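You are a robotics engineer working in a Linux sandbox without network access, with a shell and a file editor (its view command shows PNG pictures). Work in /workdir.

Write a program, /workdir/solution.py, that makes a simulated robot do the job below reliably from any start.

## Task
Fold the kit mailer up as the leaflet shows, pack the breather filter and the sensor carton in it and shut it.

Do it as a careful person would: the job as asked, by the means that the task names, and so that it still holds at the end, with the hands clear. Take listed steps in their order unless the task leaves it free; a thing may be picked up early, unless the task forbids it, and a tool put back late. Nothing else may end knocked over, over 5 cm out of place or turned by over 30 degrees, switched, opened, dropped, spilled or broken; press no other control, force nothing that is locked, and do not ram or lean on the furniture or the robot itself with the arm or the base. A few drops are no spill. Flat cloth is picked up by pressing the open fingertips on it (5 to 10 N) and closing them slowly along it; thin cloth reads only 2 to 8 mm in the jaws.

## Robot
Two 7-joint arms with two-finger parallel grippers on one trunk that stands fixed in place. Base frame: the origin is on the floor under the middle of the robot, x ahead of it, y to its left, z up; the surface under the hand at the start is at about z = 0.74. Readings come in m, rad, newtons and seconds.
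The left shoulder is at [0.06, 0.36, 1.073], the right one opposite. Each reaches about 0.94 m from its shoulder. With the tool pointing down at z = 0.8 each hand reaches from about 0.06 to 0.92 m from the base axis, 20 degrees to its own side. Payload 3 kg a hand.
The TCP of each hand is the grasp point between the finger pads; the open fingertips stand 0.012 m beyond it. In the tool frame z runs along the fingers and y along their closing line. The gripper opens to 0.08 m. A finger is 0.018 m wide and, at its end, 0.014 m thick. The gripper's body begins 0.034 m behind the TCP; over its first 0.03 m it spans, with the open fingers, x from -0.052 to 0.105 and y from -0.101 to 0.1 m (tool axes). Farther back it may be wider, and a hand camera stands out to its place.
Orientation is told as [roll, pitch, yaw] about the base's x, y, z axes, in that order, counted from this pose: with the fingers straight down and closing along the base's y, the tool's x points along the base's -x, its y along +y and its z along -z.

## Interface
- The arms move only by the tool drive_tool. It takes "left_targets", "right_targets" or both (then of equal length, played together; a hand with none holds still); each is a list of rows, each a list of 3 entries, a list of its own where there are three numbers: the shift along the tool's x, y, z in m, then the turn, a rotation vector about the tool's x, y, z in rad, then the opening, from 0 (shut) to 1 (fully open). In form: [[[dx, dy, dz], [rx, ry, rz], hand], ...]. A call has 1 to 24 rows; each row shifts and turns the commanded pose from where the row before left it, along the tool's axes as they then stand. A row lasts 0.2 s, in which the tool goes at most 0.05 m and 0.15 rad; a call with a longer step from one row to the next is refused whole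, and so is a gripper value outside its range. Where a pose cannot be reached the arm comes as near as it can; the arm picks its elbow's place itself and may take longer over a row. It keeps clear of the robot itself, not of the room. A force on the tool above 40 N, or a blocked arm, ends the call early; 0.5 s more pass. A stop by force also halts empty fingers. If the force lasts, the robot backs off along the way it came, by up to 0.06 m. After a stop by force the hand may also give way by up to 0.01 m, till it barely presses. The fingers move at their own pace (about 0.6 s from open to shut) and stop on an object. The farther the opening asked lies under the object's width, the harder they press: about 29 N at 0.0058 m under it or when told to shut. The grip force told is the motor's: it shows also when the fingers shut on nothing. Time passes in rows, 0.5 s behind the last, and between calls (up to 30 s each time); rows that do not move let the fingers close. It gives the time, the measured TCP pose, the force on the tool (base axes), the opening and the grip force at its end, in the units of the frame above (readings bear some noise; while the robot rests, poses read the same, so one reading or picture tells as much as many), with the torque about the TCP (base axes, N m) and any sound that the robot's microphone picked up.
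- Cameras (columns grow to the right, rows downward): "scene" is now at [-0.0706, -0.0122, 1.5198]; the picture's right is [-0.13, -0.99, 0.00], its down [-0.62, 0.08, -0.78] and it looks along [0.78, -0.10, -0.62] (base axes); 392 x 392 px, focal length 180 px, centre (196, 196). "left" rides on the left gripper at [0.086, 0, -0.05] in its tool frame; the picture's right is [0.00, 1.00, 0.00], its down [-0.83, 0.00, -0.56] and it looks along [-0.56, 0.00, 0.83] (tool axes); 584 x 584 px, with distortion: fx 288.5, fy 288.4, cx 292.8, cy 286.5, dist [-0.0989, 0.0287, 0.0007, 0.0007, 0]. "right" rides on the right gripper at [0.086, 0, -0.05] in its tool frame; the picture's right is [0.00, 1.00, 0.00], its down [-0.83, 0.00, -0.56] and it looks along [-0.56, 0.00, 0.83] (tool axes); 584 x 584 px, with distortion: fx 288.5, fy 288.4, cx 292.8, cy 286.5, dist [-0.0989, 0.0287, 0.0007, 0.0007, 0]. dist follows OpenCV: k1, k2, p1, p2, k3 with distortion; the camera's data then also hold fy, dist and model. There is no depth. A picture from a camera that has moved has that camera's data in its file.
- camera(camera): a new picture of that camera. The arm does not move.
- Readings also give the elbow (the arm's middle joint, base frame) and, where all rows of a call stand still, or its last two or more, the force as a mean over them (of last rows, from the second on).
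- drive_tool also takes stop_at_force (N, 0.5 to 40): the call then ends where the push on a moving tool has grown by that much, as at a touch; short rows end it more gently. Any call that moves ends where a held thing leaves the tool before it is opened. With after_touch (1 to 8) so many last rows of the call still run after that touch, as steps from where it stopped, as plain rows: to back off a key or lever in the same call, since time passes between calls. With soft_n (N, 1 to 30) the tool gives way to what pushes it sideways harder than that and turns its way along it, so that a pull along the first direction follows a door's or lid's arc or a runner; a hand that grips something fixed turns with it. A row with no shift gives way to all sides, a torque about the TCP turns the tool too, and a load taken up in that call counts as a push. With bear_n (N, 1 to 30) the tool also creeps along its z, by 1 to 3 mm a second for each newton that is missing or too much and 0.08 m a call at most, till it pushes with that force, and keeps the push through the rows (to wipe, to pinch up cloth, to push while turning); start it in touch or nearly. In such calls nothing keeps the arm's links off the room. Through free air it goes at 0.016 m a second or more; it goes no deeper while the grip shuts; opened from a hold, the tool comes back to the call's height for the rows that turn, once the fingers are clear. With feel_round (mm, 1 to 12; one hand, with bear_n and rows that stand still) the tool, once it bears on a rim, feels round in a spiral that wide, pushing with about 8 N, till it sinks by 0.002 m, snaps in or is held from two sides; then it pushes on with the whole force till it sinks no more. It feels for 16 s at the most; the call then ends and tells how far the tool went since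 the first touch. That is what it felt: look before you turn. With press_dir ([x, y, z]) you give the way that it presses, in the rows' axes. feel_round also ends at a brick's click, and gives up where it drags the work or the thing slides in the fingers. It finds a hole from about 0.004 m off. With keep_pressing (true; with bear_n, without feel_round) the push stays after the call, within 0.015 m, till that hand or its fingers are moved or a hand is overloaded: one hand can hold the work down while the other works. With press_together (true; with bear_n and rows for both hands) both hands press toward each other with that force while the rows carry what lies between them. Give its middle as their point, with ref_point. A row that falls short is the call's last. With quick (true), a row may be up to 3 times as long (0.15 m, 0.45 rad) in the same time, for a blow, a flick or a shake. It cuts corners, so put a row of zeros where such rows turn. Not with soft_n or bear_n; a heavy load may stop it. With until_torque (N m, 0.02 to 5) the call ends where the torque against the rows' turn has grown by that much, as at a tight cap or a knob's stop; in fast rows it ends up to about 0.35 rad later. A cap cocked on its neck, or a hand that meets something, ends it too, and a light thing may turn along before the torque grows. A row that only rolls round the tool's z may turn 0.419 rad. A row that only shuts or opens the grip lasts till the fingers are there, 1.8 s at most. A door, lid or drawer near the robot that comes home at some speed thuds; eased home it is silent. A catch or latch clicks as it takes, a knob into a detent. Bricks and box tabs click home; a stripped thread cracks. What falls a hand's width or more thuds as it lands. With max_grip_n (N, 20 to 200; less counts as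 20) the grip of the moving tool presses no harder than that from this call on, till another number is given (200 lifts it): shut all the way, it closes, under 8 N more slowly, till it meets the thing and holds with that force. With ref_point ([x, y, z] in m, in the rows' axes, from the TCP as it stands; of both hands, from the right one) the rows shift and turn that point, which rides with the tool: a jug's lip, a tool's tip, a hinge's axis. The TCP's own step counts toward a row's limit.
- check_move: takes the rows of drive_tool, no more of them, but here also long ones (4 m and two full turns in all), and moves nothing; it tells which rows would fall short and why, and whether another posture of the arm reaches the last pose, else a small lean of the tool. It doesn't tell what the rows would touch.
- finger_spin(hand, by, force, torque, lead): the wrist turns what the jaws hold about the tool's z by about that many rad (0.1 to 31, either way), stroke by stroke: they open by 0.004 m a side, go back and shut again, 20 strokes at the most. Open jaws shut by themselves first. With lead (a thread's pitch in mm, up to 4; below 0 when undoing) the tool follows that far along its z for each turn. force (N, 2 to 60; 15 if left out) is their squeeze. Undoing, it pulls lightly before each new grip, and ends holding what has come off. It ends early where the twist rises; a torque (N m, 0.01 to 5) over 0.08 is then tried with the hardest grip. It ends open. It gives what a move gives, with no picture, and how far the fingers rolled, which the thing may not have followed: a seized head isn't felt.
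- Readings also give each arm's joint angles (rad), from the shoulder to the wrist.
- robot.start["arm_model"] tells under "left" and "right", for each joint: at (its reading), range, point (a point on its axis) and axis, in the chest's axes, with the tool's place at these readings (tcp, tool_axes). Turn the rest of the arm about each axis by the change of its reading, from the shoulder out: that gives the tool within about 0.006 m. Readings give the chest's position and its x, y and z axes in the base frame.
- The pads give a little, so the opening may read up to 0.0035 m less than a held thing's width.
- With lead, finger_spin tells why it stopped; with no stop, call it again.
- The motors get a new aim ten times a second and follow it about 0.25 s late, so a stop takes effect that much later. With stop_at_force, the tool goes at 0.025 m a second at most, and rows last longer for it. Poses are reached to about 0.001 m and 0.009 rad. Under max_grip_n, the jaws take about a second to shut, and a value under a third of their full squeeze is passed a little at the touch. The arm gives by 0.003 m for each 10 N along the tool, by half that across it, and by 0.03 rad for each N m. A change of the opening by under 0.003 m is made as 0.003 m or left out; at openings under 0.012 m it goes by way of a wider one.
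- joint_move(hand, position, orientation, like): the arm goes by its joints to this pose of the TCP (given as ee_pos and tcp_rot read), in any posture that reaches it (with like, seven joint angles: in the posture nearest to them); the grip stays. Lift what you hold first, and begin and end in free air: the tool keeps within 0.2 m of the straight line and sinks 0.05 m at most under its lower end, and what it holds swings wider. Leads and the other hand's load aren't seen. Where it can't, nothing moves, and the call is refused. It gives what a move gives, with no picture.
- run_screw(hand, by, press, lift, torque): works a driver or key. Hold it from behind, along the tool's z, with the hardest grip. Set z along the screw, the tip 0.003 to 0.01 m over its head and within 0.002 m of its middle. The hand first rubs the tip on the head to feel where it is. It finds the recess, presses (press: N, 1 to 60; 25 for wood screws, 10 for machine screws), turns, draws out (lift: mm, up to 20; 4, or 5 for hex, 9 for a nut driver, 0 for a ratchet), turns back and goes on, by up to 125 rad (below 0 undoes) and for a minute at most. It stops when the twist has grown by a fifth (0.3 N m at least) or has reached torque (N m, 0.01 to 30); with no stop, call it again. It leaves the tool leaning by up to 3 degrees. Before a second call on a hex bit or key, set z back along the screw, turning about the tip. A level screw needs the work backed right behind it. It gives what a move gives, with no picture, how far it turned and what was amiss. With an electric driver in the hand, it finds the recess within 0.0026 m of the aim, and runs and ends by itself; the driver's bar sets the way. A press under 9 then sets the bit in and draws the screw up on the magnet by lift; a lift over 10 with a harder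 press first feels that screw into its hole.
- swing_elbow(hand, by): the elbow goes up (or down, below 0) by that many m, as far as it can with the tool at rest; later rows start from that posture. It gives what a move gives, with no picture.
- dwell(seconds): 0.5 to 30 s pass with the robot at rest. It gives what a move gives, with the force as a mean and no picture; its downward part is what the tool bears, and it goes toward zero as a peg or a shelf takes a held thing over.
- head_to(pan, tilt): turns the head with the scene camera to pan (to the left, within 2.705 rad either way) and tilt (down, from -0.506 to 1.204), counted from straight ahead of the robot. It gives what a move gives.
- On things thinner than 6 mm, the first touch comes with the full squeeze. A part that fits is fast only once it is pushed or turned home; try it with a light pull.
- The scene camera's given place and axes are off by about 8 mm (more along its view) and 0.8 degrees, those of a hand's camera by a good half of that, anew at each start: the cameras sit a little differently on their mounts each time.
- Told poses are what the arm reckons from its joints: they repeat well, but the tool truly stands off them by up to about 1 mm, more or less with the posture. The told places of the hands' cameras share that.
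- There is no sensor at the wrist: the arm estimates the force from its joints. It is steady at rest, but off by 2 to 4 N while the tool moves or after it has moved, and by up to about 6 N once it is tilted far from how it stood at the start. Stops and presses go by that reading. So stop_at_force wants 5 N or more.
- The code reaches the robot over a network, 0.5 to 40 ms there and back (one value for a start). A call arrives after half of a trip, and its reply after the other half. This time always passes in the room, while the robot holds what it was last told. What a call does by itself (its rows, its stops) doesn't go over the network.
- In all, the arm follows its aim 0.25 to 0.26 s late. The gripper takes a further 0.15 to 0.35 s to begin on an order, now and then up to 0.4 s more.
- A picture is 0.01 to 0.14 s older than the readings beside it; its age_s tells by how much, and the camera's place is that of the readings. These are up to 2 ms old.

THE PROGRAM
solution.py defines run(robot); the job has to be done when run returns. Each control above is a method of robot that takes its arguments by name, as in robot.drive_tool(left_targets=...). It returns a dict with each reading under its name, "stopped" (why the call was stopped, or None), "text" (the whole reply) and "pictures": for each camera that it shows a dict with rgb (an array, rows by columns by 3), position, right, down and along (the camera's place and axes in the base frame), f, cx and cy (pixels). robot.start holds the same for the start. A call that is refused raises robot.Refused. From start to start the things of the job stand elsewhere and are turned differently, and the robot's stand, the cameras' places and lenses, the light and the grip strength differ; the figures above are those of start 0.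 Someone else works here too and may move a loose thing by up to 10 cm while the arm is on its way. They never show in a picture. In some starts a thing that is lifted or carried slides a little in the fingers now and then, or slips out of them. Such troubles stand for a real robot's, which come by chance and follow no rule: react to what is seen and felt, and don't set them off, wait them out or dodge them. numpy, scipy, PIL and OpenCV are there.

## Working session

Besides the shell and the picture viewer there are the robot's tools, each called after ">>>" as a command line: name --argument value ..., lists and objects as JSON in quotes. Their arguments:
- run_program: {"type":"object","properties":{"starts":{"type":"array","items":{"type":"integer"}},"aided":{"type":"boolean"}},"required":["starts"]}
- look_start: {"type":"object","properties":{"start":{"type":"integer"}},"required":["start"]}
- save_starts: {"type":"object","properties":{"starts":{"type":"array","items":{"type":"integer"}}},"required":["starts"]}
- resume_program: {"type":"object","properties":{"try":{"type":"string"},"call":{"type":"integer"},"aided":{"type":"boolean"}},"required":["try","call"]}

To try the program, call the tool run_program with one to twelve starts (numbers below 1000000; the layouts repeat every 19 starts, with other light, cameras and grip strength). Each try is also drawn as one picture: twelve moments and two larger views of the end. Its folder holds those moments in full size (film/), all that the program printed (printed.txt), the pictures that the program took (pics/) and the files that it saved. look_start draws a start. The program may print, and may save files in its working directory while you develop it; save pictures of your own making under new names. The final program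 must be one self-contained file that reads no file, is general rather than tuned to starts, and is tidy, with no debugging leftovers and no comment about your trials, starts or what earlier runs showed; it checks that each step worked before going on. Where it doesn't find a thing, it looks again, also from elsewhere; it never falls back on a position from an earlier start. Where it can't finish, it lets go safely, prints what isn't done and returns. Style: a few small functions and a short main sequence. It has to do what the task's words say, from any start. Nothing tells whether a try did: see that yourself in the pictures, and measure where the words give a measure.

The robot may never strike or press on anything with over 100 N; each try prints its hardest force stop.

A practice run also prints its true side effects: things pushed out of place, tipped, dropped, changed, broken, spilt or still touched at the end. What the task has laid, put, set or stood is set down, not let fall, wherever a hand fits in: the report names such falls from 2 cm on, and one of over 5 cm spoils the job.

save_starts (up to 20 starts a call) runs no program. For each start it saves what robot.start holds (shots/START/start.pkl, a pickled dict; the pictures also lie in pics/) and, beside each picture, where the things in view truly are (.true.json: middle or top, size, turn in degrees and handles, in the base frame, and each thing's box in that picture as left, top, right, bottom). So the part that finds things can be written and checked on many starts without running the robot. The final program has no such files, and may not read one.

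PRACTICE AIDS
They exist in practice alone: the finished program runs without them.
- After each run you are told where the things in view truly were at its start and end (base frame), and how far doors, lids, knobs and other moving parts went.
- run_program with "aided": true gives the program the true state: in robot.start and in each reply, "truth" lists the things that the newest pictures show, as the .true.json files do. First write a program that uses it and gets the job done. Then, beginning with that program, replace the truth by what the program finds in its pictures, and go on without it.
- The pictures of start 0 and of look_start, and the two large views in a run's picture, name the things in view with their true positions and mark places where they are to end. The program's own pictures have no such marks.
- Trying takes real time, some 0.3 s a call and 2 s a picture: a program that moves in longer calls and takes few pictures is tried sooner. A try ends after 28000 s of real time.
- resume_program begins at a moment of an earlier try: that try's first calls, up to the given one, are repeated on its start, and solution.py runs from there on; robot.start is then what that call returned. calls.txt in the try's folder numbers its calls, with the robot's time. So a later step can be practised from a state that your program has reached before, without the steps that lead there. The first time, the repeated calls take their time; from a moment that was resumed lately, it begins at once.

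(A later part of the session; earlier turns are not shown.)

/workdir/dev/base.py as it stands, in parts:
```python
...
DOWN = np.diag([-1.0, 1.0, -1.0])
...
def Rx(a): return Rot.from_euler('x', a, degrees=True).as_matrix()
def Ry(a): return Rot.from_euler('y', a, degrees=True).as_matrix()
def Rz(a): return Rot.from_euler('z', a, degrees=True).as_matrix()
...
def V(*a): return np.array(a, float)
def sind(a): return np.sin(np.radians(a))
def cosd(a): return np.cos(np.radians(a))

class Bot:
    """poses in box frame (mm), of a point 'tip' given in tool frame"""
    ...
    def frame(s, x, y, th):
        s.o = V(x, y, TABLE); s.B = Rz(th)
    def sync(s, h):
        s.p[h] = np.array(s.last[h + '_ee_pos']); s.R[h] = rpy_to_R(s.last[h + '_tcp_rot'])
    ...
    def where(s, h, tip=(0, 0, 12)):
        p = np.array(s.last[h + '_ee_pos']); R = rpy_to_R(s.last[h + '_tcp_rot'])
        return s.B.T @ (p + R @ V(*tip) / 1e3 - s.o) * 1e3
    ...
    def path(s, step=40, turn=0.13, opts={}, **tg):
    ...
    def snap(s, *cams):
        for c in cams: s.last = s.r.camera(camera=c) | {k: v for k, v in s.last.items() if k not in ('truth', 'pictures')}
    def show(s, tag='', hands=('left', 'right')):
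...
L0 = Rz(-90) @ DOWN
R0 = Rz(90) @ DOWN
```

>>> run_program --starts '[0]' --aided true

```text
start 0: the program ran to its end; ended at 21 s after 19 calls; force stops 0; side effects: sk box is still touched; picture: runs/006_start0/film.png
truly, at the start (base frame, m): kit mailer middle [0.53, 0.05, 0.741], turned -93.0 degrees; breather filter middle [0.686, 0.25, 0.76], turned 163.0 degrees; kit mailer inside top [0.534, 0.05, 0.743], turned -93.0 degrees; sensor carton middle [0.662, -0.178, 0.754], turned 0.0 degrees; kit mailer right back ear middle [0.62, -0.089, 0.741], turned to 0.0 degrees (shut 90.0, open 0.0); kit mailer right inner wall middle [0.519, -0.159, 0.741], turned to 0.0 degrees (shut 90.0, open 0.0); kit mailer right wall top middle [0.521, -0.124, 0.741], turned to 0.0 degrees (shut 90.0, open 0.0); kit mailer right lid wing middle [0.72, -0.08, 0.741], turned to 0.0 degrees (shut 90.0, open 0.0); kit mailer right outer wall middle [0.523, -0.09, 0.741], turned to 0.0 degrees (shut 90.0, open 0.0); kit mailer left front ear middle [0.44, 0.19, 0.741], turned to -0.0 degrees (shut 90.0, open 0.0); kit mailer left outer wall middle [0.537, 0.19, 0.741], turned to 0.0 degrees (shut 90.0, open 0.0); kit mailer left wall top middle [0.538, 0.225, 0.741], turned to 0.0 degrees (shut 90.0, open 0.0); kit mailer left inner wall middle [0.54, 0.259, 0.741], turned to 0.0 degrees (shut 90.0, open 0.0); kit mailer back wall middle [0.628, 0.045, 0.741], turned to -0.0 degrees (shut 90.0, open 0.0); kit mailer right front ear middle [0.426, -0.08, 0.741], turned to -0.0 degrees (shut 90.0, open 0.0); kit mailer lid middle [0.724, 0.041, 0.741], turned to -0.0 degrees (shut 90.0, open 0.0)
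truly, at the end (base frame, m): kit mailer middle [0.532, 0.051, 0.741], turned -93.0 degrees; breather filter middle [0.686, 0.25, 0.76], turned 163.0 degrees; kit mailer inside top [0.536, 0.05, 0.743], turned -93.0 degrees; sensor carton middle [0.662, -0.178, 0.754], turned 0.0 degrees; kit mailer right outer wall middle [0.524, -0.089, 0.742], turned to 0.0 degrees (shut 90.0, open 0.0); kit mailer front wall middle [0.435, 0.056, 0.742], turned to 0.5 degrees (shut 90.0, open 0.0); kit mailer left front ear middle [0.444, 0.191, 0.742], turned to 0.0 degrees (shut 90.0, open 0.0); kit mailer back wall middle [0.63, 0.045, 0.741], turned to 0.0 degrees (shut 90.0, open 0.0); kit mailer right back ear middle [0.621, -0.09, 0.742], turned to 0.0 degrees (shut 90.0, open 0.0); kit mailer right wall top middle [0.522, -0.124, 0.742], turned to -0.0 degrees (shut 90.0, open 0.0); kit mailer right front ear middle [0.428, -0.078, 0.742], turned to 0.0 degrees (shut 90.0, open 0.0); kit mailer right inner wall middle [0.52, -0.158, 0.742], turned to -0.0 degrees (shut 90.0, open 0.0); kit mailer left outer wall middle [0.54, 0.19, 0.742], turned to 0.0 degrees (shut 90.0, open 0.0); kit mailer left wall top middle [0.543, 0.225, 0.742], turned to -0.0 degrees (shut 90.0, open 0.0); kit mailer right lid wing middle [0.721, -0.081, 0.742], turned to 0.0 degrees (shut 90.0, open 0.0); kit mailer lid middle [0.726, 0.039, 0.741], turned to -0.0 degrees (shut 90.0, open 0.0)
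truly, parts that move: kit mailer right back ear turns from 90 (shut) to 0 (open) degrees: 0 at the start, 0 to 0 on the way, 0 at the end; kit mailer right inner wall turns from 90 (shut) to 0 (open) degrees: 0 at the start, 0 to 0 on the way, -0 at the end; kit mailer right wall top turns from 90 (shut) to 0 (open) degrees: 0 at the start, 0 to 0 on the way, -0 at the end; kit mailer right lid wing turns from 90 (shut) to 0 (open) degrees: 0 at the start, 0 to 0 on the way, 0 at the end; kit mailer right outer wall turns from 90 (shut) to 0 (open) degrees: 0 at the start, 0 to 0 on the way, 0 at the end; kit mailer left front ear turns from 90 (shut) to 0 (open) degrees: -0 at the start, -0 to -0 on the way, 0 at the end; kit mailer left outer wall turns from 90 (shut) to 0 (open) degrees: 0 at the start, 0 to 0 on the way, 0 at the end; kit mailer left wall top turns from 90 (shut) to 0 (open) degrees: 0 at the start, 0 to 0 on the way, -0 at the end
off right 8.2 ["left joints allow a turn about the tool's z of: [3.491, -3.84]", "right joints allow a turn about the tool's z of: [4.014, -3.316]"]
  | box [0. 0. 1.] -93.0 t0 | l [-149.9   59.8    0.5] F[-0.7  0.4  1.2] | r [ 10.8 -59.3   6.1] F[-5.1 -2.9 19.9]
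x-143  | box [0. 0. 1.] -93.0 t0 | l [-144.    60.5    0.4] F[-2.1  0.6  3.8] | r [ 10.8 -59.2   6.1] F[-5.1 -3.1 20. ]
x-141.5  | box [0. 0. 1.] -93.0 t0 | l [-142.4   60.4    0.3] F[-4.3  1.2  4.6] | r [ 11.3 -59.2   6.1] F[-4.8 -2.9 20.3]
x-140.5  | box [0. 0. 1.] -93.0 t0 | l [-142.3   60.4    0.3] F[-5.4  1.   4.8] | r [ 11.3 -59.2   6.1] F[-4.2 -2.6 19.9]
a1  | box [1. 0. 1.] -93.0 t0 | l [-141.3   60.6    0.4] F[-5.3  0.7  3.9] | r [ 11.8 -58.8   6.2] F[-3.5 -2.7 19.8]
a2  | box [2. 0. 1.] -93.0 t0 | l [-140.9   61.     1.1] F[-2.1  1.3 -0.6] | r [ 12.1 -58.8   6.2] F[-2.6 -2.5 19.1]
a3 fw=2 | box [2. 0. 1.] -93.0 t0 | l [-140.6   60.8    2.7] F[-2.4  1.4 -1. ] | r [ 12.1 -58.8   6.2] F[-2.1 -2.3 18.7]
a6 fw=4 | box [2. 0. 1.] -93.0 t0 | l [-140.6   60.9    5.2] F[-2.   0.4 -1.7] | r [ 12.1 -58.8   6.2] F[-2.1 -2.2 18.7]
a10  | box [2. 0. 1.] -93.0 t0 | l [-138.4   60.3   10.8] F[ 0.4 -0.9 -1.1] | r [ 12.3 -58.7   6.2] F[-2. -2. 19.]
a15  | box [2. 1. 1.] -93.0 t0 | l [-138.2   59.9   15.3] F[ 0.  -0.8 -0.1] | r [ 12.3 -58.7   6.2] F[-1.9 -2.  18.9]
a20  | box [2. 1. 1.] -93.0 t0 | l [-136.2   59.8   20.9] F[ 0.2 -0.7 -0.1] | r [ 12.3 -58.7   6.2] F[-1.7 -1.9 18.6]
a30  | box [2. 1. 1.] -93.0 t0 | l [-132.3   60.8   30.1] F[ 1.1  0.4 -0.5] | r [ 12.3 -58.7   6.2] F[-2.  -1.9 18.9]
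a45  | box [2. 1. 1.] -93.0 t0 | l [-122.3   59.9   43.5] F[-0.1  1.5 -0.4] | r [ 12.3 -58.7   6.2] F[-1.8 -1.8 18.5]
  | box [2. 1. 1.] -93.0 t0 | l [-122.3   59.9   43.5] F[-0.1  1.5 -0.4] | r [ 12.3 -58.7   6.2] F[-1.8 -1.8 18.5]
```

```bash
cd /workdir; sed -i "s/if e > 0.006: print('off'.*/if e > 0.012: print('off', h, round(e * 1e3, 1))/" dev/base.py; cat > dev/e2.py <<'EOF'
def run(robot):
    b = Bot(robot); b.frame(0.53, 0.05, -2.8)
    P = b.pose
    RR = Rx(20) @ R0
    b.path(left=P((-140, 60, 100), L0, 0), right=P((-30, -40, 100), RR, 0))
    b.path(left=P((-150, 60, 6), L0, 0), right=P((-30, -40, 12), RR, 0))
    b.snap('scene')
    b.path(step=1, left=P((-147, 60, 1.0), L0), right=P((-30, -40, -2), RR)); b.show()
    b.path(step=1, left=P((-138, 60, 1.0), L0)); b.show()
    for a in (3, 6, 10, 20, 30):
        b.path(step=4, left=P((-66.4 - 57 * cosd(a) - 14, 60, 1 + 57 * sind(a)), L0)); b.show(f'a{a}')
    b.path(step=10, left=P((-150, 60, 30), L0)); b.show('free')
    b.path(step=10, left=P((-150, 60, 2), L0)); b.show('free')
    b.path(step=2, left=P((-139, 60, 2), L0)); b.show('under')
    for a in (10, 30, 45):
        b.path(step=4, left=P((-66.4 - 57 * cosd(a) - 14, 60, 1 + 57 * sind(a)), L0)); b.show(f'a{a}')
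    b.path(step=10, left=P((-150, 60, 40), L0)); b.show('free')
    b.path(step=10, left=P((-150, 60, 10), L0)); b.show('free')
    b.path(step=5, left=[P((-130, 60, 20), L0), P((-110, 60, 40), L0), P((-82, 60, 45), L0)]); b.show('90')
    b.path(step=10, left=P((-130, 60, 45), L0)); b.show('free')
    b.snap('scene'); b.show()
EOF
cat dev/base.py dev/e2.py > solution.py
```

```text
(no output)
```

>>> run_program --starts '[0]' --aided true

```text
start 0: the program ran to its end; ended at 30 s after 21 calls; force stops 0; side effects: sk box is still touched; picture: runs/007_start0/film.png
truly, at the start (base frame, m): kit mailer middle [0.53, 0.05, 0.741], turned -93.0 degrees; breather filter middle [0.686, 0.25, 0.76], turned 163.0 degrees; kit mailer inside top [0.534, 0.05, 0.743], turned -93.0 degrees; sensor carton middle [0.662, -0.178, 0.754], turned 0.0 degrees; kit mailer right back ear middle [0.62, -0.089, 0.741], turned to 0.0 degrees (shut 90.0, open 0.0); kit mailer right inner wall middle [0.519, -0.159, 0.741], turned to 0.0 degrees (shut 90.0, open 0.0); kit mailer right wall top middle [0.521, -0.124, 0.741], turned to 0.0 degrees (shut 90.0, open 0.0); kit mailer right lid wing middle [0.72, -0.08, 0.741], turned to 0.0 degrees (shut 90.0, open 0.0); kit mailer right outer wall middle [0.523, -0.09, 0.741], turned to 0.0 degrees (shut 90.0, open 0.0); kit mailer left front ear middle [0.44, 0.19, 0.741], turned to -0.0 degrees (shut 90.0, open 0.0); kit mailer left outer wall middle [0.537, 0.19, 0.741], turned to 0.0 degrees (shut 90.0, open 0.0); kit mailer left wall top middle [0.538, 0.225, 0.741], turned to 0.0 degrees (shut 90.0, open 0.0); kit mailer left inner wall middle [0.54, 0.259, 0.741], turned to 0.0 degrees (shut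 90.0, open 0.0); kit mailer back wall middle [0.628, 0.045, 0.741], turned to -0.0 degrees (shut 90.0, open 0.0); kit mailer right front ear middle [0.426, -0.08, 0.741], turned to -0.0 degrees (shut 90.0, open 0.0); kit mailer lid middle [0.724, 0.041, 0.741], turned to -0.0 degrees (shut 90.0, open 0.0)
truly, at the end (base frame, m): kit mailer middle [0.534, 0.049, 0.741], turned -94.0 degrees; breather filter middle [0.686, 0.25, 0.76], turned 163.0 degrees; kit mailer inside top [0.538, 0.049, 0.743], turned -94.0 degrees; sensor carton middle [0.662, -0.178, 0.754], turned 0.0 degrees; kit mailer front wall middle [0.436, 0.057, 0.741], turned to 0.0 degrees (shut 90.0, open 0.0); kit mailer left front ear middle [0.447, 0.191, 0.742], turned to 0.0 degrees (shut 90.0, open 0.0); kit mailer right outer wall middle [0.523, -0.09, 0.742], turned to 0.0 degrees (shut 90.0, open 0.0); kit mailer right front ear middle [0.427, -0.078, 0.742], turned to 0.0 degrees (shut 90.0, open 0.0); kit mailer back wall middle [0.631, 0.042, 0.742], turned to 0.0 degrees (shut 90.0, open 0.0); kit mailer right wall top middle [0.521, -0.125, 0.742], turned to -0.0 degrees (shut 90.0, open 0.0); kit mailer right back ear middle [0.62, -0.092, 0.742], turned to 0.0 degrees (shut 90.0, open 0.0); kit mailer left outer wall middle [0.544, 0.189, 0.742], turned to 0.0 degrees (shut 90.0, open 0.0); kit mailer right inner wall middle [0.518, -0.159, 0.742], turned to -0.0 degrees (shut 90.0, open 0.0); kit mailer left wall top middle [0.547, 0.224, 0.742], turned to -0.0 degrees (shut 90.0, open 0.0); kit mailer left inner wall middle [0.549, 0.258, 0.742], turned to -0.0 degrees (shut 90.0, open 0.0); kit mailer left back ear middle [0.64, 0.177, 0.742], turned to 0.0 degrees (shut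 90.0, open 0.0)
truly, parts that move: kit mailer right back ear turns from 90 (shut) to 0 (open) degrees: 0 at the start, 0 to 0 on the way, 0 at the end; kit mailer right inner wall turns from 90 (shut) to 0 (open) degrees: 0 at the start, 0 to 0 on the way, -0 at the end; kit mailer right wall top turns from 90 (shut) to 0 (open) degrees: 0 at the start, 0 to 0 on the way, -0 at the end; kit mailer right lid wing turns from 90 (shut) to 0 (open) degrees: 0 at the start, 0 to 0 on the way, 0 at the end; kit mailer right outer wall turns from 90 (shut) to 0 (open) degrees: 0 at the start, 0 to 0 on the way, 0 at the end; kit mailer left front ear turns from 90 (shut) to 0 (open) degrees: -0 at the start, -0 to -0 on the way, 0 at the end; kit mailer left outer wall turns from 90 (shut) to 0 (open) degrees: 0 at the start, 0 to 0 on the way, 0 at the end; kit mailer left wall top turns from 90 (shut) to 0 (open) degrees: 0 at the start, 0 to 0 on the way, -0 at the end
  | box [0. 0. 1.] -93.0 t0 | l [-146.9   60.5    0.4] F[-1.   0.2  0.1] | r [-29.  -39.    6.1] F[-4.9 -3.2 18. ]
  | box [1. 0. 1.] -93.0 t0 | l [-140.7   60.8    0.5] F[-10.5   1.7   4.8] | r [-28.3 -38.9   6. ] F[-2.6 -3.  17.4]
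a3 fw=1 | box [3. 0. 1.] -94.0 t0 | l [-139.    61.2    1.9] F[-4.9  1.7 -0.9] | r [-27.2 -39.1   6. ] F[-1.2 -3.1 16.9]
a6 fw=4 | box [3. 0. 1.] -94.0 t0 | l [-139.1   61.     4.9] F[-3.8  2.2 -2.2] | r [-27.2 -39.1   6. ] F[-1.2 -3.  17. ]
a10 fw=7 | box [ 3. -1.  1.] -94.0 t0 | l [-137.8   61.3    8.4] F[-4.   2.8 -2.1] | r [-26.8 -39.2   6. ] F[-0.7 -2.7 17.1]
a20  | box [ 3. -1.  1.] -94.0 t0 | l [-134.1   59.6   19.7] F[-0.8 -1.2 -1.3] | r [-26.7 -39.2   6. ] F[-0.4 -2.5 16.9]
a30  | box [ 3. -1.  1.] -94.0 t0 | l [-129.4   60.4   28.6] F[-0.1 -0.8 -0.7] | r [-26.7 -39.2   6. ] F[-0.6 -2.7 17.4]
free  | box [ 3. -1.  1.] -94.0 t0 | l [-149.5   60.1   29.1] F[ 0.2 -0.6 -1.1] | r [-26.7 -39.2   6. ] F[-0.5 -2.8 17.3]
free  | box [ 3. -1.  1.] -94.0 t0 | l [-149.9   59.9    1.2] F[-0.1 -0.9  0.6] | r [-26.8 -39.2   6. ] F[-0.6 -2.3 17.4]
under  | box [ 3. -1.  1.] -94.0 t0 | l [-138.9   60.3    1.2] F[ 0.8 -1.4 -0.5] | r [-26.8 -39.2   6. ] F[-0.3 -2.5 17. ]
a10 fw=6 | box [ 3. -1.  1.] -94.0 t0 | l [-137.5   60.7    8.7] F[-1.9  0.4 -1.6] | r [-26.8 -39.1   6. ] F[-0.3 -2.5 17.2]
a30  | box [ 4. -1.  1.] -94.0 t0 | l [-129.8   59.7   28.5] F[-0.1  0.8  0.1] | r [-26.6 -39.1   6. ] F[ 0.  -2.2 16.9]
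a45  | box [ 4. -1.  1.] -94.0 t0 | l [-120.3   60.2   40.3] F[-0.5 -0.7 -0.5] | r [-26.7 -39.1   6. ] F[-0.1 -2.4 17.1]
free  | box [ 4. -1.  1.] -94.0 t0 | l [-149.3   60.6   39.9] F[-0.4  1.  -0.3] | r [-26.7 -39.1   6. ] F[ 0.1 -2.  16.7]
free  | box [ 4. -1.  1.] -94.0 t0 | l [-149.8   60.3    9.8] F[-0.7 -0.8 -1.2] | r [-26.7 -39.1   6. ] F[-0.4 -2.  17.5]
90  | box [ 4. -1.  1.] -94.0 t0 | l [-82.   59.9  44.3] F[-0.3 -0.   0.6] | r [-26.7 -39.1   6. ] F[-0.3 -2.6 17.5]
free  | box [ 4. -1.  1.] -94.0 t0 | l [-129.7   60.3   44.2] F[ 0.2  0.4 -0.3] | r [-26.7 -39.1   6. ] F[ 0.6 -1.9 16. ]
  | box [ 4. -1.  1.] -94.0 t0 | l [-129.7   60.3   44.2] F[ 0.2  0.4 -0.3] | r [-26.7 -39.1   6. ] F[ 0.6 -1.9 16. ]
```

```bash
cd /workdir; cat > dev/e2.py <<'EOF'
def run(robot):
    b = Bot(robot); b.frame(0.53, 0.05, -2.8)
    P = b.pose
    RR = Rx(30) @ R0
    b.path(left=P((-160, 30, 100), L0, 0), right=P((50, 10, 100), RR, 0))
    b.path(left=P((-150, 30, 6), L0, 0), right=P((50, 10, 12), RR, 0))
    b.snap('scene')
    b.path(step=1, left=P((-147, 30, 1.3), L0), right=P((50, 10, -2), RR)); b.show()
    b.path(step=1, left=P((-141, 30, 1.3), L0)); b.show()
    d = (L0.T @ V(1, 0, 0)).tolist()
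    b.last = robot.drive_tool(left_targets=[[[0,0,0],[0,0,0],0]]*4, bear_n=9, press_dir=d); b.show('bear'); print(b.last['text'][-400:])
    for k in range(4):
        b.last = robot.drive_tool(left_targets=[[(L0.T @ V(0.0002*(k+1),0,0.002)).tolist(),[0,0,0],0]]*4, bear_n=9, press_dir=d); b.show('bear')
    b.sync('left')
    b.path(step=10, left=P((-150, 30, 30), L0)); b.show('free')
    b.path(step=10, left=P((-150, 30, 2), L0)); b.show('free')
    b.path(step=2, left=P((-139, 30, 2), L0)); b.show('under')
    for a in (10, 30, 45):
        b.path(step=4, left=P((-66.4 - 57 * cosd(a) - 14, 30, 1 + 57 * sind(a)), L0)); b.show(f'a{a}')
    b.path(step=10, left=P((-150, 30, 40), L0)); b.show('free')
    b.path(step=10, left=P((-150, 30, 10), L0)); b.show('free')
    b.path(step=5, left=[P((-130, 30, 20), L0), P((-110, 30, 40), L0), P((-82, 30, 45), L0)]); b.show('90')
    b.path(step=10, left=P((-130, 30, 45), L0)); b.show('free')
    b.snap('scene'); b.show()
EOF
cat dev/base.py dev/e2.py > solution.py
```

```text
(no output)
```

>>> run_program --starts '[0]' --aided true

```text
start 0: the program ran to its end; ended at 30 s after 21 calls; force stops 0; side effects: sk box is still touched; picture: runs/008_start0/film.png
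truly, at the start (base frame, m): kit mailer middle [0.53, 0.05, 0.741], turned -93.0 degrees; breather filter middle [0.686, 0.25, 0.76], turned 163.0 degrees; kit mailer inside top [0.534, 0.05, 0.743], turned -93.0 degrees; sensor carton middle [0.662, -0.178, 0.754], turned 0.0 degrees; kit mailer right back ear middle [0.62, -0.089, 0.741], turned to 0.0 degrees (shut 90.0, open 0.0); kit mailer right inner wall middle [0.519, -0.159, 0.741], turned to 0.0 degrees (shut 90.0, open 0.0); kit mailer right wall top middle [0.521, -0.124, 0.741], turned to 0.0 degrees (shut 90.0, open 0.0); kit mailer right lid wing middle [0.72, -0.08, 0.741], turned to 0.0 degrees (shut 90.0, open 0.0); kit mailer right outer wall middle [0.523, -0.09, 0.741], turned to 0.0 degrees (shut 90.0, open 0.0); kit mailer left front ear middle [0.44, 0.19, 0.741], turned to -0.0 degrees (shut 90.0, open 0.0); kit mailer left outer wall middle [0.537, 0.19, 0.741], turned to 0.0 degrees (shut 90.0, open 0.0); kit mailer left wall top middle [0.538, 0.225, 0.741], turned to 0.0 degrees (shut 90.0, open 0.0); kit mailer left inner wall middle [0.54, 0.259, 0.741], turned to 0.0 degrees (shut 90.0, open 0.0); kit mailer back wall middle [0.628, 0.045, 0.741], turned to -0.0 degrees (shut 90.0, open 0.0); kit mailer right front ear middle [0.426, -0.08, 0.741], turned to -0.0 degrees (shut 90.0, open 0.0); kit mailer lid middle [0.724, 0.041, 0.741], turned to -0.0 degrees (shut 90.0, open 0.0)
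truly, at the end (base frame, m): kit mailer middle [0.534, 0.051, 0.741], turned -93.0 degrees; breather filter middle [0.686, 0.25, 0.76], turned 163.0 degrees; kit mailer inside top [0.538, 0.05, 0.743], turned -93.0 degrees; sensor carton middle [0.662, -0.178, 0.754], turned 0.0 degrees; kit mailer back wall middle [0.632, 0.045, 0.741], turned to 0.0 degrees (shut 90.0, open 0.0); kit mailer front wall middle [0.436, 0.056, 0.742], turned to 0.1 degrees (shut 90.0, open 0.0); kit mailer left front ear middle [0.445, 0.191, 0.742], turned to -0.0 degrees (shut 90.0, open 0.0); kit mailer left back ear middle [0.638, 0.18, 0.742], turned to 0.0 degrees (shut 90.0, open 0.0); kit mailer lid middle [0.728, 0.04, 0.741], turned to -0.0 degrees (shut 90.0, open 0.0); kit mailer left outer wall middle [0.542, 0.19, 0.742], turned to 0.1 degrees (shut 90.0, open 0.0); kit mailer right back ear middle [0.623, -0.089, 0.742], turned to 0.1 degrees (shut 90.0, open 0.0); kit mailer right outer wall middle [0.526, -0.089, 0.742], turned to 0.1 degrees (shut 90.0, open 0.0); kit mailer left wall top middle [0.544, 0.225, 0.742], turned to -0.0 degrees (shut 90.0, open 0.0); kit mailer right front ear middle [0.43, -0.079, 0.742], turned to 0.0 degrees (shut 90.0, open 0.0); kit mailer right wall top middle [0.524, -0.124, 0.742], turned to -0.0 degrees (shut 90.0, open 0.0); kit mailer left lid wing middle [0.736, 0.16, 0.742], turned to 0.0 degrees (shut 90.0, open 0.0)
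truly, parts that move: kit mailer right back ear turns from 90 (shut) to 0 (open) degrees: 0 at the start, 0 to 0.1 on the way, 0.1 at the end; kit mailer right inner wall turns from 90 (shut) to 0 (open) degrees: 0 at the start, 0 to 0 on the way, 0 at the end; kit mailer right wall top turns from 90 (shut) to 0 (open) degrees: 0 at the start, 0 to 0 on the way, -0 at the end; kit mailer right lid wing turns from 90 (shut) to 0 (open) degrees: 0 at the start, 0 to 0 on the way, 0 at the end; kit mailer right outer wall turns from 90 (shut) to 0 (open) degrees: 0 at the start, 0 to 0.8 on the way, 0.1 at the end; kit mailer left front ear turns from 90 (shut) to 0 (open) degrees: -0 at the start, -0 to -0 on the way, -0 at the end; kit mailer left outer wall turns from 90 (shut) to 0 (open) degrees: 0 at the start, 0 to 0.8 on the way, 0.1 at the end; kit mailer left wall top turns from 90 (shut) to 0 (open) degrees: 0 at the start, 0 to 0 on the way, -0 at the end
 1.5] F[-0.3 -0.1  0.7] | r [50.9 10.3  7.4] F[-4.8 -3.9 20.8]
  | box [-0.  1.  1.] -93.0 t0 | l [-142.5   30.1    1.6] F[-4.2  0.1  3.1] | r [51.2 10.5  7.4] F[-4.4 -3.9 20.6]
bear  | box [2. 1. 1.] -93.0 t0 | l [-140.7   30.1    1.7] F[-6.9  0.9  2.1] | r [52.4 10.5  7.2] F[-2.  -2.4 19.6]
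ent: [-0.29, 0.13, 0.02]
right_gripper_width: 0.0
right_gripper_force: 22.1
right_joint angles: [0.054, 0.922, 0.59, 1.915, 0.091, 0.152, -1.229]
right_elbow: [0.3501, -0.2979, 1.2101]
left joints allow a turn about the tool's z of: [3.491, -3.84]
chest position: [-0.0005, -0.0001, 1.0729]
chest axes: [[1.0, 0.0, 0.0006], [0.0, 1.0, 0.0001], [-0.0006, -0.0001, 1.0]]
head pan, tilt: [-0.129, 0.674]
bear fw=5 | box [4. 1. 2.] -93.0 t0 | l [-138.5   31.     7.5] F[-6.9 -0.1 -0.5] | r [53.6 10.3  7.5] F[ 0.5 -1.6 18.3]
bear bw=1 fw=9 | box [4. 1. 3.] -93.0 t1 | l [-137.3   31.1   15.2] F[-7.7  1.  -2.4] | r [53.9 10.3  7.8] F[ 1.1 -1.5 19.2]
bear bw=3 fw=12 | box [5. 1. 5.] -93.0 t3 | l [-135.4   31.3   23.5] F[-8.5  0.8 -1.6] | r [54.5 10.5  8.3] F[ 2.4 -1.  19.1]
bear bw=4 fw=14 low=1 row=1 | box [5. 1. 6.] -93.0 t4 | l [-133.8   31.2   31.1] F[-8.9  2.7 -2.4] | r [54.6 10.5  8.8] F[ 1.9 -1.5 20.8]
free  | box [4. 1. 1.] -93.0 t0 | l [-146.1   28.7   32.3] F[-0.3 -0.5 -0.3] | r [53.7 10.2  7.3] F[-0.2 -2.4 19.5]
free  | box [4. 1. 1.] -93.0 t0 | l [-145.9   29.3    4. ] F[ 0.7 -1.2 -0.6] | r [53.7 10.2  7.3] F[ 0.2 -1.6 19.3]
under  | box [4. 1. 1.] -93.0 t0 | l [-134.7   29.     4.8] F[-0.  -1.2 -0.6] | r [53.7 10.2  7.3] F[-0.3 -2.5 19.6]
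a10  | box [4. 1. 1.] -93.0 t0 | l [-133.2   28.9   13.3] F[-0.5  0.5 -0.7] | r [53.7 10.2  7.3] F[ 0.3 -1.9 18.9]
a30  | box [4. 1. 1.] -93.0 t0 | l [-125.8   29.1   31.8] F[-0.9 -0.1 -0.9] | r [53.7 10.2  7.3] F[ 0.1 -2.  19. ]
a45  | box [4. 1. 1.] -93.0 t0 | l [-117.2   29.2   43.9] F[-1.5  0.8 -0.5] | r [53.7 10.2  7.3] F[ 0.2 -1.9 18.8]
free  | box [4. 1. 1.] -93.0 t0 | l [-146.2   29.3   42.3] F[-0.7 -1.  -1.3] | r [53.7 10.2  7.3] F[ 0.3 -1.9 18.9]
free  | box [4. 1. 1.] -93.0 t0 | l [-146.1   29.    12.7] F[ 0.1 -1.1 -0.6] | r [53.7 10.2  7.3] F[ 0.1 -2.  19. ]
off left 29.0
90  | box [4. 1. 1.] -93.0 t0 | l [-110.2   28.9   38.9] F[-0.9 -0.  -0.9] | r [53.7 10.3  7.3] F[-0.  -2.  19.1]
off left 29.3
free  | box [4. 1. 1.] -93.0 t0 | l [-158.5   28.8   38.7] F[-0.1  0.1  0.3] | r [53.7 10.3  7.3] F[ 0.2 -1.9 18.9]
  | box [4. 1. 1.] -93.0 t0 | l [-158.5   28.8   38.7] F[-0.1  0.1  0.3] | r [53.7 10.3  7.3] F[ 0.2 -1.9 18.9]
```

```bash
cd /workdir; cat > dev/e2.py <<'EOF'
def arc(a, r=63): return V(-66.4 - r * cosd(a) - 14, 0, 1.3 + r * sind(a))
def run(robot):
    b = Bot(robot); b.frame(0.53, 0.05, -2.8)
    P = b.pose
    RR = Rx(20) @ R0
    Y = V(0, 60, 0)
    b.path(left=P((-160, 60, 100), L0, 0), right=P((0, -40, 100), RR, 1))
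    b.path(left=P((-150, 60, 6), L0, 0), right=P((0, -40, 12), RR, 1))
    b.snap('scene')
    b.path(step=1, left=P((-147, 60, 1.3), L0), right=P((0, -40, -3), RR)); b.show()
    b.path(step=1, left=P((-140, 60, 1.3), L0)); b.show()
    for a in range(0, 70, 14):
        d = (L0.T @ V(cosd(a), 0, -sind(a))).tolist()
        rows = [[(L0.T @ (arc(a + 2 * k + 2) - arc(a + 2 * k)) / 1e3).tolist(), [0, 0, 0], 0] for k in range(7)]
        b.last = robot.drive_tool(left_targets=rows, bear_n=9, press_dir=d); b.show(f'bear{a+14}')
    b.sync('left')
    z = b.where('left')[2]
    b.path(step=3, left=P((-82, 60, z - 10), L0)); b.show('push')
    b.path(step=10, left=P((-150, 60, 40), L0)); b.show('free'); b.sync('left')
    b.path(step=10, left=P((-150, 60, 15), L0)); b.show('free')
    b.path(step=10, left=P((-130, 60, 15), L0)); b.show('')
    for x, z in ((-82, 45), (-60, 45), (-40, 40), (-30, 25), (-30, 10)):
        b.path(step=5, left=[P((-90, 60, 45), L0), P((x, 60, max(z, 40)), L0), P((x, 60, z), L0)]); b.show('fold')
        b.path(step=10, left=[P((x, 60, max(z, 45)), L0), P((-150, 60, 45), L0)]); b.show('free')
        b.path(step=10, left=P((-140, 60, 25), L0))
    b.last = robot.dwell(seconds=20); b.show('wait')
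    b.snap('scene'); b.show()
EOF
cat dev/base.py dev/e2.py > solution.py
```

```text
(no output)
```

>>> run_program --starts '[0]' --aided true

```text
start 0: the program ran to its end; ended at 93 s after 33 calls; force stops 0; side effects: sk box is still touched; picture: runs/009_start0/film.png
truly, at the start (base frame, m): kit mailer middle [0.53, 0.05, 0.741], turned -93.0 degrees; breather filter middle [0.686, 0.25, 0.76], turned 163.0 degrees; kit mailer inside top [0.534, 0.05, 0.743], turned -93.0 degrees; sensor carton middle [0.662, -0.178, 0.754], turned 0.0 degrees; kit mailer right back ear middle [0.62, -0.089, 0.741], turned to 0.0 degrees (shut 90.0, open 0.0); kit mailer right inner wall middle [0.519, -0.159, 0.741], turned to 0.0 degrees (shut 90.0, open 0.0); kit mailer right wall top middle [0.521, -0.124, 0.741], turned to 0.0 degrees (shut 90.0, open 0.0); kit mailer right lid wing middle [0.72, -0.08, 0.741], turned to 0.0 degrees (shut 90.0, open 0.0); kit mailer right outer wall middle [0.523, -0.09, 0.741], turned to 0.0 degrees (shut 90.0, open 0.0); kit mailer left front ear middle [0.44, 0.19, 0.741], turned to -0.0 degrees (shut 90.0, open 0.0); kit mailer left outer wall middle [0.537, 0.19, 0.741], turned to 0.0 degrees (shut 90.0, open 0.0); kit mailer left wall top middle [0.538, 0.225, 0.741], turned to 0.0 degrees (shut 90.0, open 0.0); kit mailer left inner wall middle [0.54, 0.259, 0.741], turned to 0.0 degrees (shut 90.0, open 0.0); kit mailer back wall middle [0.628, 0.045, 0.741], turned to -0.0 degrees (shut 90.0, open 0.0); kit mailer right front ear middle [0.426, -0.08, 0.741], turned to -0.0 degrees (shut 90.0, open 0.0); kit mailer lid middle [0.724, 0.041, 0.741], turned to -0.0 degrees (shut 90.0, open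 0.0)
truly, at the end (base frame, m): kit mailer middle [0.535, 0.049, 0.741], turned -94.0 degrees; breather filter middle [0.686, 0.25, 0.76], turned 163.0 degrees; kit mailer inside top [0.539, 0.049, 0.743], turned -94.0 degrees; sensor carton middle [0.662, -0.178, 0.754], turned 0.0 degrees; kit mailer front wall middle [0.438, 0.056, 0.742], turned to 0.0 degrees (shut 90.0, open 0.0); kit mailer right outer wall middle [0.525, -0.09, 0.742], turned to 0.0 degrees (shut 90.0, open 0.0); kit mailer left front ear middle [0.449, 0.191, 0.742], turned to -0.0 degrees (shut 90.0, open 0.0); kit mailer back wall middle [0.633, 0.042, 0.741], turned to -0.0 degrees (shut 90.0, open 0.0); kit mailer right wall top middle [0.522, -0.125, 0.742], turned to -0.0 degrees (shut 90.0, open 0.0); kit mailer right front ear middle [0.429, -0.078, 0.742], turned to -0.0 degrees (shut 90.0, open 0.0); kit mailer right back ear middle [0.621, -0.093, 0.742], turned to 0.0 degrees (shut 90.0, open 0.0); kit mailer right inner wall middle [0.519, -0.159, 0.742], turned to -0.0 degrees (shut 90.0, open 0.0); kit mailer left outer wall middle [0.545, 0.189, 0.742], turned to 0.0 degrees (shut 90.0, open 0.0); kit mailer left wall top middle [0.548, 0.224, 0.742], turned to -0.0 degrees (shut 90.0, open 0.0); kit mailer lid middle [0.729, 0.035, 0.741], turned to 0.0 degrees (shut 90.0, open 0.0); kit mailer left back ear middle [0.642, 0.176, 0.742], turned to 0.0 degrees (shut 90.0, open 0.0)
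truly, parts that move: kit mailer right back ear turns from 90 (shut) to 0 (open) degrees: 0 at the start, 0 to 0 on the way, 0 at the end; kit mailer right inner wall turns from 90 (shut) to 0 (open) degrees: 0 at the start, 0 to 0 on the way, -0 at the end; kit mailer right wall top turns from 90 (shut) to 0 (open) degrees: 0 at the start, 0 to 0 on the way, -0 at the end; kit mailer right lid wing turns from 90 (shut) to 0 (open) degrees: 0 at the start, 0 to 0 on the way, 0 at the end; kit mailer right outer wall turns from 90 (shut) to 0 (open) degrees: 0 at the start, 0 to 0 on the way, 0 at the end; kit mailer left front ear turns from 90 (shut) to 0 (open) degrees: -0 at the start, -0 to -0 on the way, -0 at the end; kit mailer left outer wall turns from 90 (shut) to 0 (open) degrees: 0 at the start, 0 to 0 on the way, 0 at the end; kit mailer left wall top turns from 90 (shut) to 0 (open) degrees: 0 at the start, 0 to 0 on the way, -0 at the end
t0 | l [-135.8   61.5   14.2] F[-4.7  2.4 -4.3] | r [  3.5 -39.7   6.1] F[ 0.4 -2.3 18.1]
bear28  | box [ 5. -1.  1.] -94.0 t0 | l [-113.6   60.3   27.6] F[ 0.1 -0.1 -1.3] | r [  3.9 -39.9   6.1] F[ 1.1 -2.3 18.7]
bear42  | box [ 5. -1.  1.] -94.0 t0 | l [-91.6  60.2  32.8] F[-0.4 -0.2 -0.8] | r [  3.9 -39.9   6.1] F[ 1.1 -2.  18.6]
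bear56  | box [ 5. -1.  1.] -94.0 t0 | l [-68.4  60.   33. ] F[-0.1 -0.9 -0.1] | r [  3.9 -39.9   6.1] F[ 1.3 -1.8 18.3]
bear70  | box [ 5. -1.  1.] -94.0 t0 | l [-45.4  60.5  25.8] F[0.5 0.4 0. ] | r [  3.9 -39.9   6.1] F[ 1.6 -2.1 17.8]
push  | box [ 5. -1.  1.] -94.0 t0 | l [-81.5  60.   15.8] F[-0.5 -0.7 -1.9] | r [  3.9 -39.9   6.1] F[ 1.6 -1.8 17.6]
free  | box [ 5. -1.  1.] -94.0 t0 | l [-149.8   60.8   39.3] F[-0.7 -0.8 -0.6] | r [  3.9 -39.9   6.1] F[ 1.2 -2.  18.2]
free  | box [ 5. -1.  1.] -94.0 t0 | l [-150.5   59.7   14.5] F[-0.1 -0.7  0.1] | r [  3.9 -39.8   6.1] F[ 1.4 -2.  17.9]
  | box [ 5. -1.  1.] -94.0 t0 | l [-130.    60.    15.2] F[ 0.1  0.  -1.2] | r [  3.9 -39.8   6.1] F[ 1.1 -2.  18.3]
fold  | box [ 5. -1.  1.] -94.0 t0 | l [-82.2  59.8  45.1] F[-0.6 -0.5  0. ] | r [  3.9 -39.8   6.1] F[ 1.4 -1.8 17.9]
free  | box [ 5. -1.  1.] -94.0 t0 | l [-150.3   59.4   45.5] F[ 0.3 -0.2 -0.2] | r [  3.8 -39.8   6.1] F[ 1.2 -2.1 18.3]
fold  | box [ 5. -1.  1.] -94.0 t0 | l [-60.8  59.7  45.1] F[-0.1 -0.9  0.3] | r [  3.8 -39.8   6.1] F[ 1.4 -1.8 17.9]
free  | box [ 5. -1.  1.] -94.0 t0 | l [-150.8   59.7   44.2] F[ 0.3  0.  -0.9] | r [  3.8 -39.8   6.1] F[ 1.3 -2.3 18.1]
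fold  | box [ 5. -1.  1.] -94.0 t0 | l [-41.9  59.   39. ] F[-0.7 -1.4 -0.1] | r [  3.8 -39.8   6.1] F[ 1.4 -1.7 17.9]
free  | box [ 5. -1.  1.] -94.0 t0 | l [-152.2   59.8   43.6] F[ 0.3  0.  -0.5] | r [  3.8 -39.8   6.1] F[ 1.3 -2.1 18. ]
fold  | box [ 5. -1.  1.] -94.0 t0 | l [-32.5  59.2  23.6] F[ 0.8 -0.2  0. ] | r [  3.8 -39.7   6.1] F[ 1.2 -1.4 18. ]
free  | box [ 5. -1.  1.] -94.0 t0 | l [-152.6   59.7   43.8] F[ 0.1 -0.9 -0.8] | r [  3.8 -39.7   6.1] F[ 1.3 -1.9 18.1]
fold  | box [ 5. -1.  1.] -94.0 t0 | l [-33.3  59.1   8.6] F[ 0.6 -0.1 -0.6] | r [  3.7 -39.7   6.1] F[ 1.1 -1.6 18.2]
free  | box [ 5. -1.  1.] -94.0 t0 | l [-153.7   59.7   43. ] F[-0.3  0.3 -0.2] | r [  3.7 -39.7   6.1] F[ 1.5 -1.4 17.6]
wait  | box [ 5. -1.  1.] -94.0 t0 | l [-144.    59.5   22.9] F[ 0.5  0.4 -0.6] | r [  3.7 -39.6   6.1] F[ 1.1 -1.4 18.1]
  | box [ 5. -1.  1.] -94.0 t0 | l [-144.    59.5   22.9] F[ 0.5  0.4 -0.6] | r [  3.7 -39.6   6.1] F[ 1.1 -1.4 18.1]
```

```bash
cd /workdir; head -c 1300 runs/009_start0/printed.txt
```

```text
  | box [0. 0. 1.] -93.0 t0 | l [-148.1   60.1    1.7] F[-0.9  0.4  0.8] | r [  0.6 -39.6   6.1] F[-5.2 -2.3 20. ]
  | box [1. 0. 1.] -93.0 t0 | l [-141.5   60.7    1.2] F[-4.   0.6  0.4] | r [  1.7 -39.4   6.1] F[-3.5 -2.4 19.9]
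bear14 fw=11 | box [ 4. -1.  1.] -94.0 t0 | l [-135.8   61.5   14.2] F[-4.7  2.4 -4.3] | r [  3.5 -39.7   6.1] F[ 0.4 -2.3 18.1]
bear28  | box [ 5. -1.  1.] -94.0 t0 | l [-113.6   60.3   27.6] F[ 0.1 -0.1 -1.3] | r [  3.9 -39.9   6.1] F[ 1.1 -2.3 18.7]
bear42  | box [ 5. -1.  1.] -94.0 t0 | l [-91.6  60.2  32.8] F[-0.4 -0.2 -0.8] | r [  3.9 -39.9   6.1] F[ 1.1 -2.  18.6]
bear56  | box [ 5. -1.  1.] -94.0 t0 | l [-68.4  60.   33. ] F[-0.1 -0.9 -0.1] | r [  3.9 -39.9   6.1] F[ 1.3 -1.8 18.3]
bear70  | box [ 5. -1.  1.] -94.0 t0 | l [-45.4  60.5  25.8] F[0.5 0.4 0. ] | r [  3.9 -39.9   6.1] F[ 1.6 -2.1 17.8]
push  | box [ 5. -1.  1.] -94.0 t0 | l [-81.5  60.   15.8] F[-0.5 -0.7 -1.9] | r [  3.9 -39.9   6.1] F[ 1.6 -1.8 17.6]
free  | box [ 5. -1.  1.] -94.0 t0 | l [-149.8   60.8   39.3] F[-0.7 -0.8 -0.6] | r [  3.9 -39.9   6.1] F[ 1.2 -2.  18.2]
free  | box [ 5. -1.  1.] -94.0 t0 | l [-150.5   59.7   14.5] F[-0.1 -0.7  0.1] | r [  3.9 -39.8   6.1] F[ 1.4 -2.  17.9]
  | box [ 5. -1.  1.] -94.0 t0 | l [-130.    60.    15.2] F[ 0.1  0.  -1.2] | r [  3.9 -39.8  
```

```bash
cd /workdir; cat > dev/e2.py <<'EOF'
def arc(a, r=63): return V(-66.4 - r * cosd(a) - 9, 0, 1.3 + r * sind(a))
def run(robot):
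    b = Bot(robot); b.frame(0.53, 0.05, -2.8)
    P = b.pose
    RR = Ry(20) @ Rz(180) @ DOWN
    L = DOWN
    b.path(left=P((-160, 0, 100), L, 0.5), right=P((30, -100, 150), R0, 1))
    b.path(right=P((20, 0, 100), RR, 1))
    b.path(left=P((-150, 0, 6), L), right=P((20, 0, 12), RR, 1))
    b.snap('scene')
    b.path(step=1, left=P((-143, 0, 1.3), L), right=P((20, 0, -3), RR)); b.show()
    b.last = robot.drive_tool(left_targets=[[[0,0,0],[0,0,0],0.5]]*8, bear_n=13, press_dir=(L.T @ V(1,0,0)).tolist()); b.show('pre')
    for a in range(0, 70, 14):
        d = (L.T @ V(cosd(a), 0, -sind(a))).tolist()
        rows = [[(L.T @ (arc(a + 2 * k + 2) - arc(a + 2 * k)) / 1e3).tolist(), [0, 0, 0], 0.5] for k in range(7)]
        b.last = robot.drive_tool(left_targets=rows, bear_n=13, press_dir=d); b.show(f'bear{a+14}')
    b.sync('left')
    z = b.where('left')[2]
    b.path(step=3, left=P((-78, 0, z - 10), L)); b.show('push')
    b.path(step=10, left=P((-150, 0, 40), L)); b.show('free'); b.sync('left')
    b.path(step=10, left=P((-150, 0, 15), L))
    b.path(step=10, left=P((-130, 0, 15), L))
    for x, z in ((-77, 45), (-55, 45), (-40, 40), (-30, 25), (-30, 10)):
        b.path(step=5, left=[P((-90, 0, 45), L), P((x, 0, max(z, 40)), L), P((x, 0, z), L)]); b.show('fold', ['left'])
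        b.path(step=10, left=[P((x, 0, max(z, 45)), L), P((-150, 0, 45), L)]); b.show('free', [])
        b.path(step=10, left=P((-140, 0, 25), L))
    b.last = robot.dwell(seconds=20); b.show('wait')
    b.snap('scene')
EOF
cat dev/base.py dev/e2.py > solution.py
```

```text
(no output)
```

>>> run_program --starts '[0]' --aided true

```text
start 0: the program ran to its end; ended at 89 s after 34 calls; force stops 0; side effects: sk box is still touched; picture: runs/010_start0/film.png
truly, at the start (base frame, m): kit mailer middle [0.53, 0.05, 0.741], turned -93.0 degrees; breather filter middle [0.686, 0.25, 0.76], turned 163.0 degrees; kit mailer inside top [0.534, 0.05, 0.743], turned -93.0 degrees; sensor carton middle [0.662, -0.178, 0.754], turned 0.0 degrees; kit mailer right back ear middle [0.62, -0.089, 0.741], turned to 0.0 degrees (shut 90.0, open 0.0); kit mailer right inner wall middle [0.519, -0.159, 0.741], turned to 0.0 degrees (shut 90.0, open 0.0); kit mailer right wall top middle [0.521, -0.124, 0.741], turned to 0.0 degrees (shut 90.0, open 0.0); kit mailer right lid wing middle [0.72, -0.08, 0.741], turned to 0.0 degrees (shut 90.0, open 0.0); kit mailer right outer wall middle [0.523, -0.09, 0.741], turned to 0.0 degrees (shut 90.0, open 0.0); kit mailer left front ear middle [0.44, 0.19, 0.741], turned to -0.0 degrees (shut 90.0, open 0.0); kit mailer left outer wall middle [0.537, 0.19, 0.741], turned to 0.0 degrees (shut 90.0, open 0.0); kit mailer left wall top middle [0.538, 0.225, 0.741], turned to 0.0 degrees (shut 90.0, open 0.0); kit mailer left inner wall middle [0.54, 0.259, 0.741], turned to 0.0 degrees (shut 90.0, open 0.0); kit mailer back wall middle [0.628, 0.045, 0.741], turned to -0.0 degrees (shut 90.0, open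 0.0); kit mailer right front ear middle [0.426, -0.08, 0.741], turned to -0.0 degrees (shut 90.0, open 0.0); kit mailer lid middle [0.724, 0.041, 0.741], turned to -0.0 degrees (shut 90.0, open 0.0)
truly, at the end (base frame, m): kit mailer middle [0.537, 0.05, 0.741], turned -93.0 degrees; breather filter middle [0.686, 0.25, 0.76], turned 163.0 degrees; kit mailer inside top [0.541, 0.05, 0.743], turned -93.0 degrees; sensor carton middle [0.662, -0.178, 0.754], turned 0.0 degrees; kit mailer back wall middle [0.635, 0.045, 0.741], turned to 0.0 degrees (shut 90.0, open 0.0); kit mailer front wall middle [0.439, 0.055, 0.741], turned to -0.0 degrees (shut 90.0, open 0.0); kit mailer left outer wall middle [0.544, 0.19, 0.742], turned to 0.0 degrees (shut 90.0, open 0.0); kit mailer right outer wall middle [0.53, -0.09, 0.742], turned to 0.0 degrees (shut 90.0, open 0.0); kit mailer left back ear middle [0.64, 0.18, 0.742], turned to 0.0 degrees (shut 90.0, open 0.0); kit mailer right back ear middle [0.626, -0.089, 0.742], turned to 0.0 degrees (shut 90.0, open 0.0); kit mailer lid middle [0.731, 0.04, 0.741], turned to -0.0 degrees (shut 90.0, open 0.0); kit mailer left wall top middle [0.545, 0.225, 0.742], turned to -0.0 degrees (shut 90.0, open 0.0); kit mailer right wall top middle [0.528, -0.125, 0.742], turned to -0.0 degrees (shut 90.0, open 0.0); kit mailer left front ear middle [0.447, 0.19, 0.742], turned to 0.0 degrees (shut 90.0, open 0.0); kit mailer right front ear middle [0.433, -0.08, 0.742], turned to 0.0 degrees (shut 90.0, open 0.0); kit mailer left inner wall middle [0.547, 0.259, 0.742], turned to -0.0 degrees (shut 90.0, open 0.0)
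truly, parts that move: kit mailer right back ear turns from 90 (shut) to 0 (open) degrees: 0 at the start, 0 to 0 on the way, 0 at the end; kit mailer right inner wall turns from 90 (shut) to 0 (open) degrees: 0 at the start, 0 to 0 on the way, 0 at the end; kit mailer right wall top turns from 90 (shut) to 0 (open) degrees: 0 at the start, 0 to 0 on the way, -0 at the end; kit mailer right lid wing turns from 90 (shut) to 0 (open) degrees: 0 at the start, 0 to 0 on the way, 0 at the end; kit mailer right outer wall turns from 90 (shut) to 0 (open) degrees: 0 at the start, 0 to 0 on the way, 0 at the end; kit mailer left front ear turns from 90 (shut) to 0 (open) degrees: -0 at the start, -0 to -0 on the way, 0 at the end; kit mailer left outer wall turns from 90 (shut) to 0 (open) degrees: 0 at the start, 0 to 0 on the way, 0 at the end; kit mailer left wall top turns from 90 (shut) to 0 (open) degrees: 0 at the start, 0 to 0 on the way, -0 at the end
  | box [0. 0. 1.] -93.0 t0 | l [-142.7   -0.2    2.3] F[-0.5  0.1  0.5] | r [19.7  0.8  6.2] F[-4.  -3.5 17.8]
pre  | box [6. 0. 1.] -93.0 t0 | l [-1.329e+02 -1.000e-01  1.500e+00] F[-10.5  -0.6   2. ] | r [23.8  0.7  6.1] F[ 4.3  0.3 16.5]
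bear14 fw=1 | box [8. 0. 1.] -93.0 t0 | l [-115.7    0.2   17.6] F[-1.  -0.2 -1.1] | r [24.5  0.8  6.2] F[ 6.   0.2 16.3]
bear28 fw=1 | box [7. 0. 1.] -93.0 t0 | l [-1.126e+02 -1.000e-01  1.810e+01] F[-0.1 -1.2  0.3] | r [23.9  0.8  6. ] F[ 3.9 -0.  16.6]
bear42 fw=1 | box [7. 0. 1.] -93.0 t0 | l [-113.    -0.2   18.1] F[ 0.1 -0.3  0.3] | r [23.9  0.8  6. ] F[ 3.7 -0.9 16.8]
bear56 fw=1 | box [7. 0. 1.] -93.0 t0 | l [-113.    -0.2   18.1] F[ 0.1 -0.3  0.4] | r [23.9  0.8  6. ] F[ 3.7 -0.8 16.8]
bear70 fw=1 | box [7. 0. 1.] -93.0 t0 | l [-113.    -0.2   18.1] F[ 0.1 -0.5  0.3] | r [23.9  0.8  6. ] F[ 3.7 -0.8 16.9]
off left 36.4
push fw=1 | box [7. 0. 1.] -93.0 t0 | l [-113.    -0.2   18.1] F[-0.1 -0.4  0.3] | r [23.9  0.8  6. ] F[ 3.6 -0.9 16.8]
off left 36.2
free fw=1 | box [7. 0. 1.] -93.0 t0 | l [-184.7    0.6   50.1] F[-1.   0.3 -0.2] | r [23.9  0.8  6. ] F[ 3.9 -0.6 16.3]
off left 43.3
fold fw=1 | box [7. 0. 1.] -93.0 t0 | l [-115.7   -0.6   25.5] F[-0.9 -0.9 -0.8]
off left 43.7
free fw=1 | box [7. 0. 1.] -93.0 t0
off left 43.9
off left 64.6
fold fw=1 | box [7. 0. 1.] -93.0 t0 | l [-116.6   -0.3   25.3] F[-0.2  1.  -0.2]
off left 64.4
free fw=1 | box [7. 0. 1.] -93.0 t0
off left 64.7
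off left 78.6
fold fw=1 | box [7. 0. 1.] -93.0 t0 | l [-116.2   -0.8   20.7] F[-0.5 -1.3  0. ]
off left 78.4
free fw=1 | box [7. 0. 1.] -93.0 t0
off left 78.9
off left 88.6
fold fw=1 | box [7. 0. 1.] -93.0 t0 | l [-116.5   -0.6    5.8] F[ 0.2 -0.8 -1.5]
off left 87.9
free fw=1 | box [7. 0. 1.] -93.0 t0
off left 88.3
off left 87.5
fold  | box [7. 0. 1.] -93.0 t0 | l [-117.2   -0.6    3.3] F[-9.5  8.1 36.4]
off left 88.9
free  | box [7. 0. 1.] -93.0 t0
off left 88.6
wait  | box [7. 0. 1.] -93.0 t0 | l [-226.7    0.3    6.1] F[ 0.5 -1.3 -0.5] | r [23.4  1.   6. ] F[ 2.6 -1.  17.3]
```

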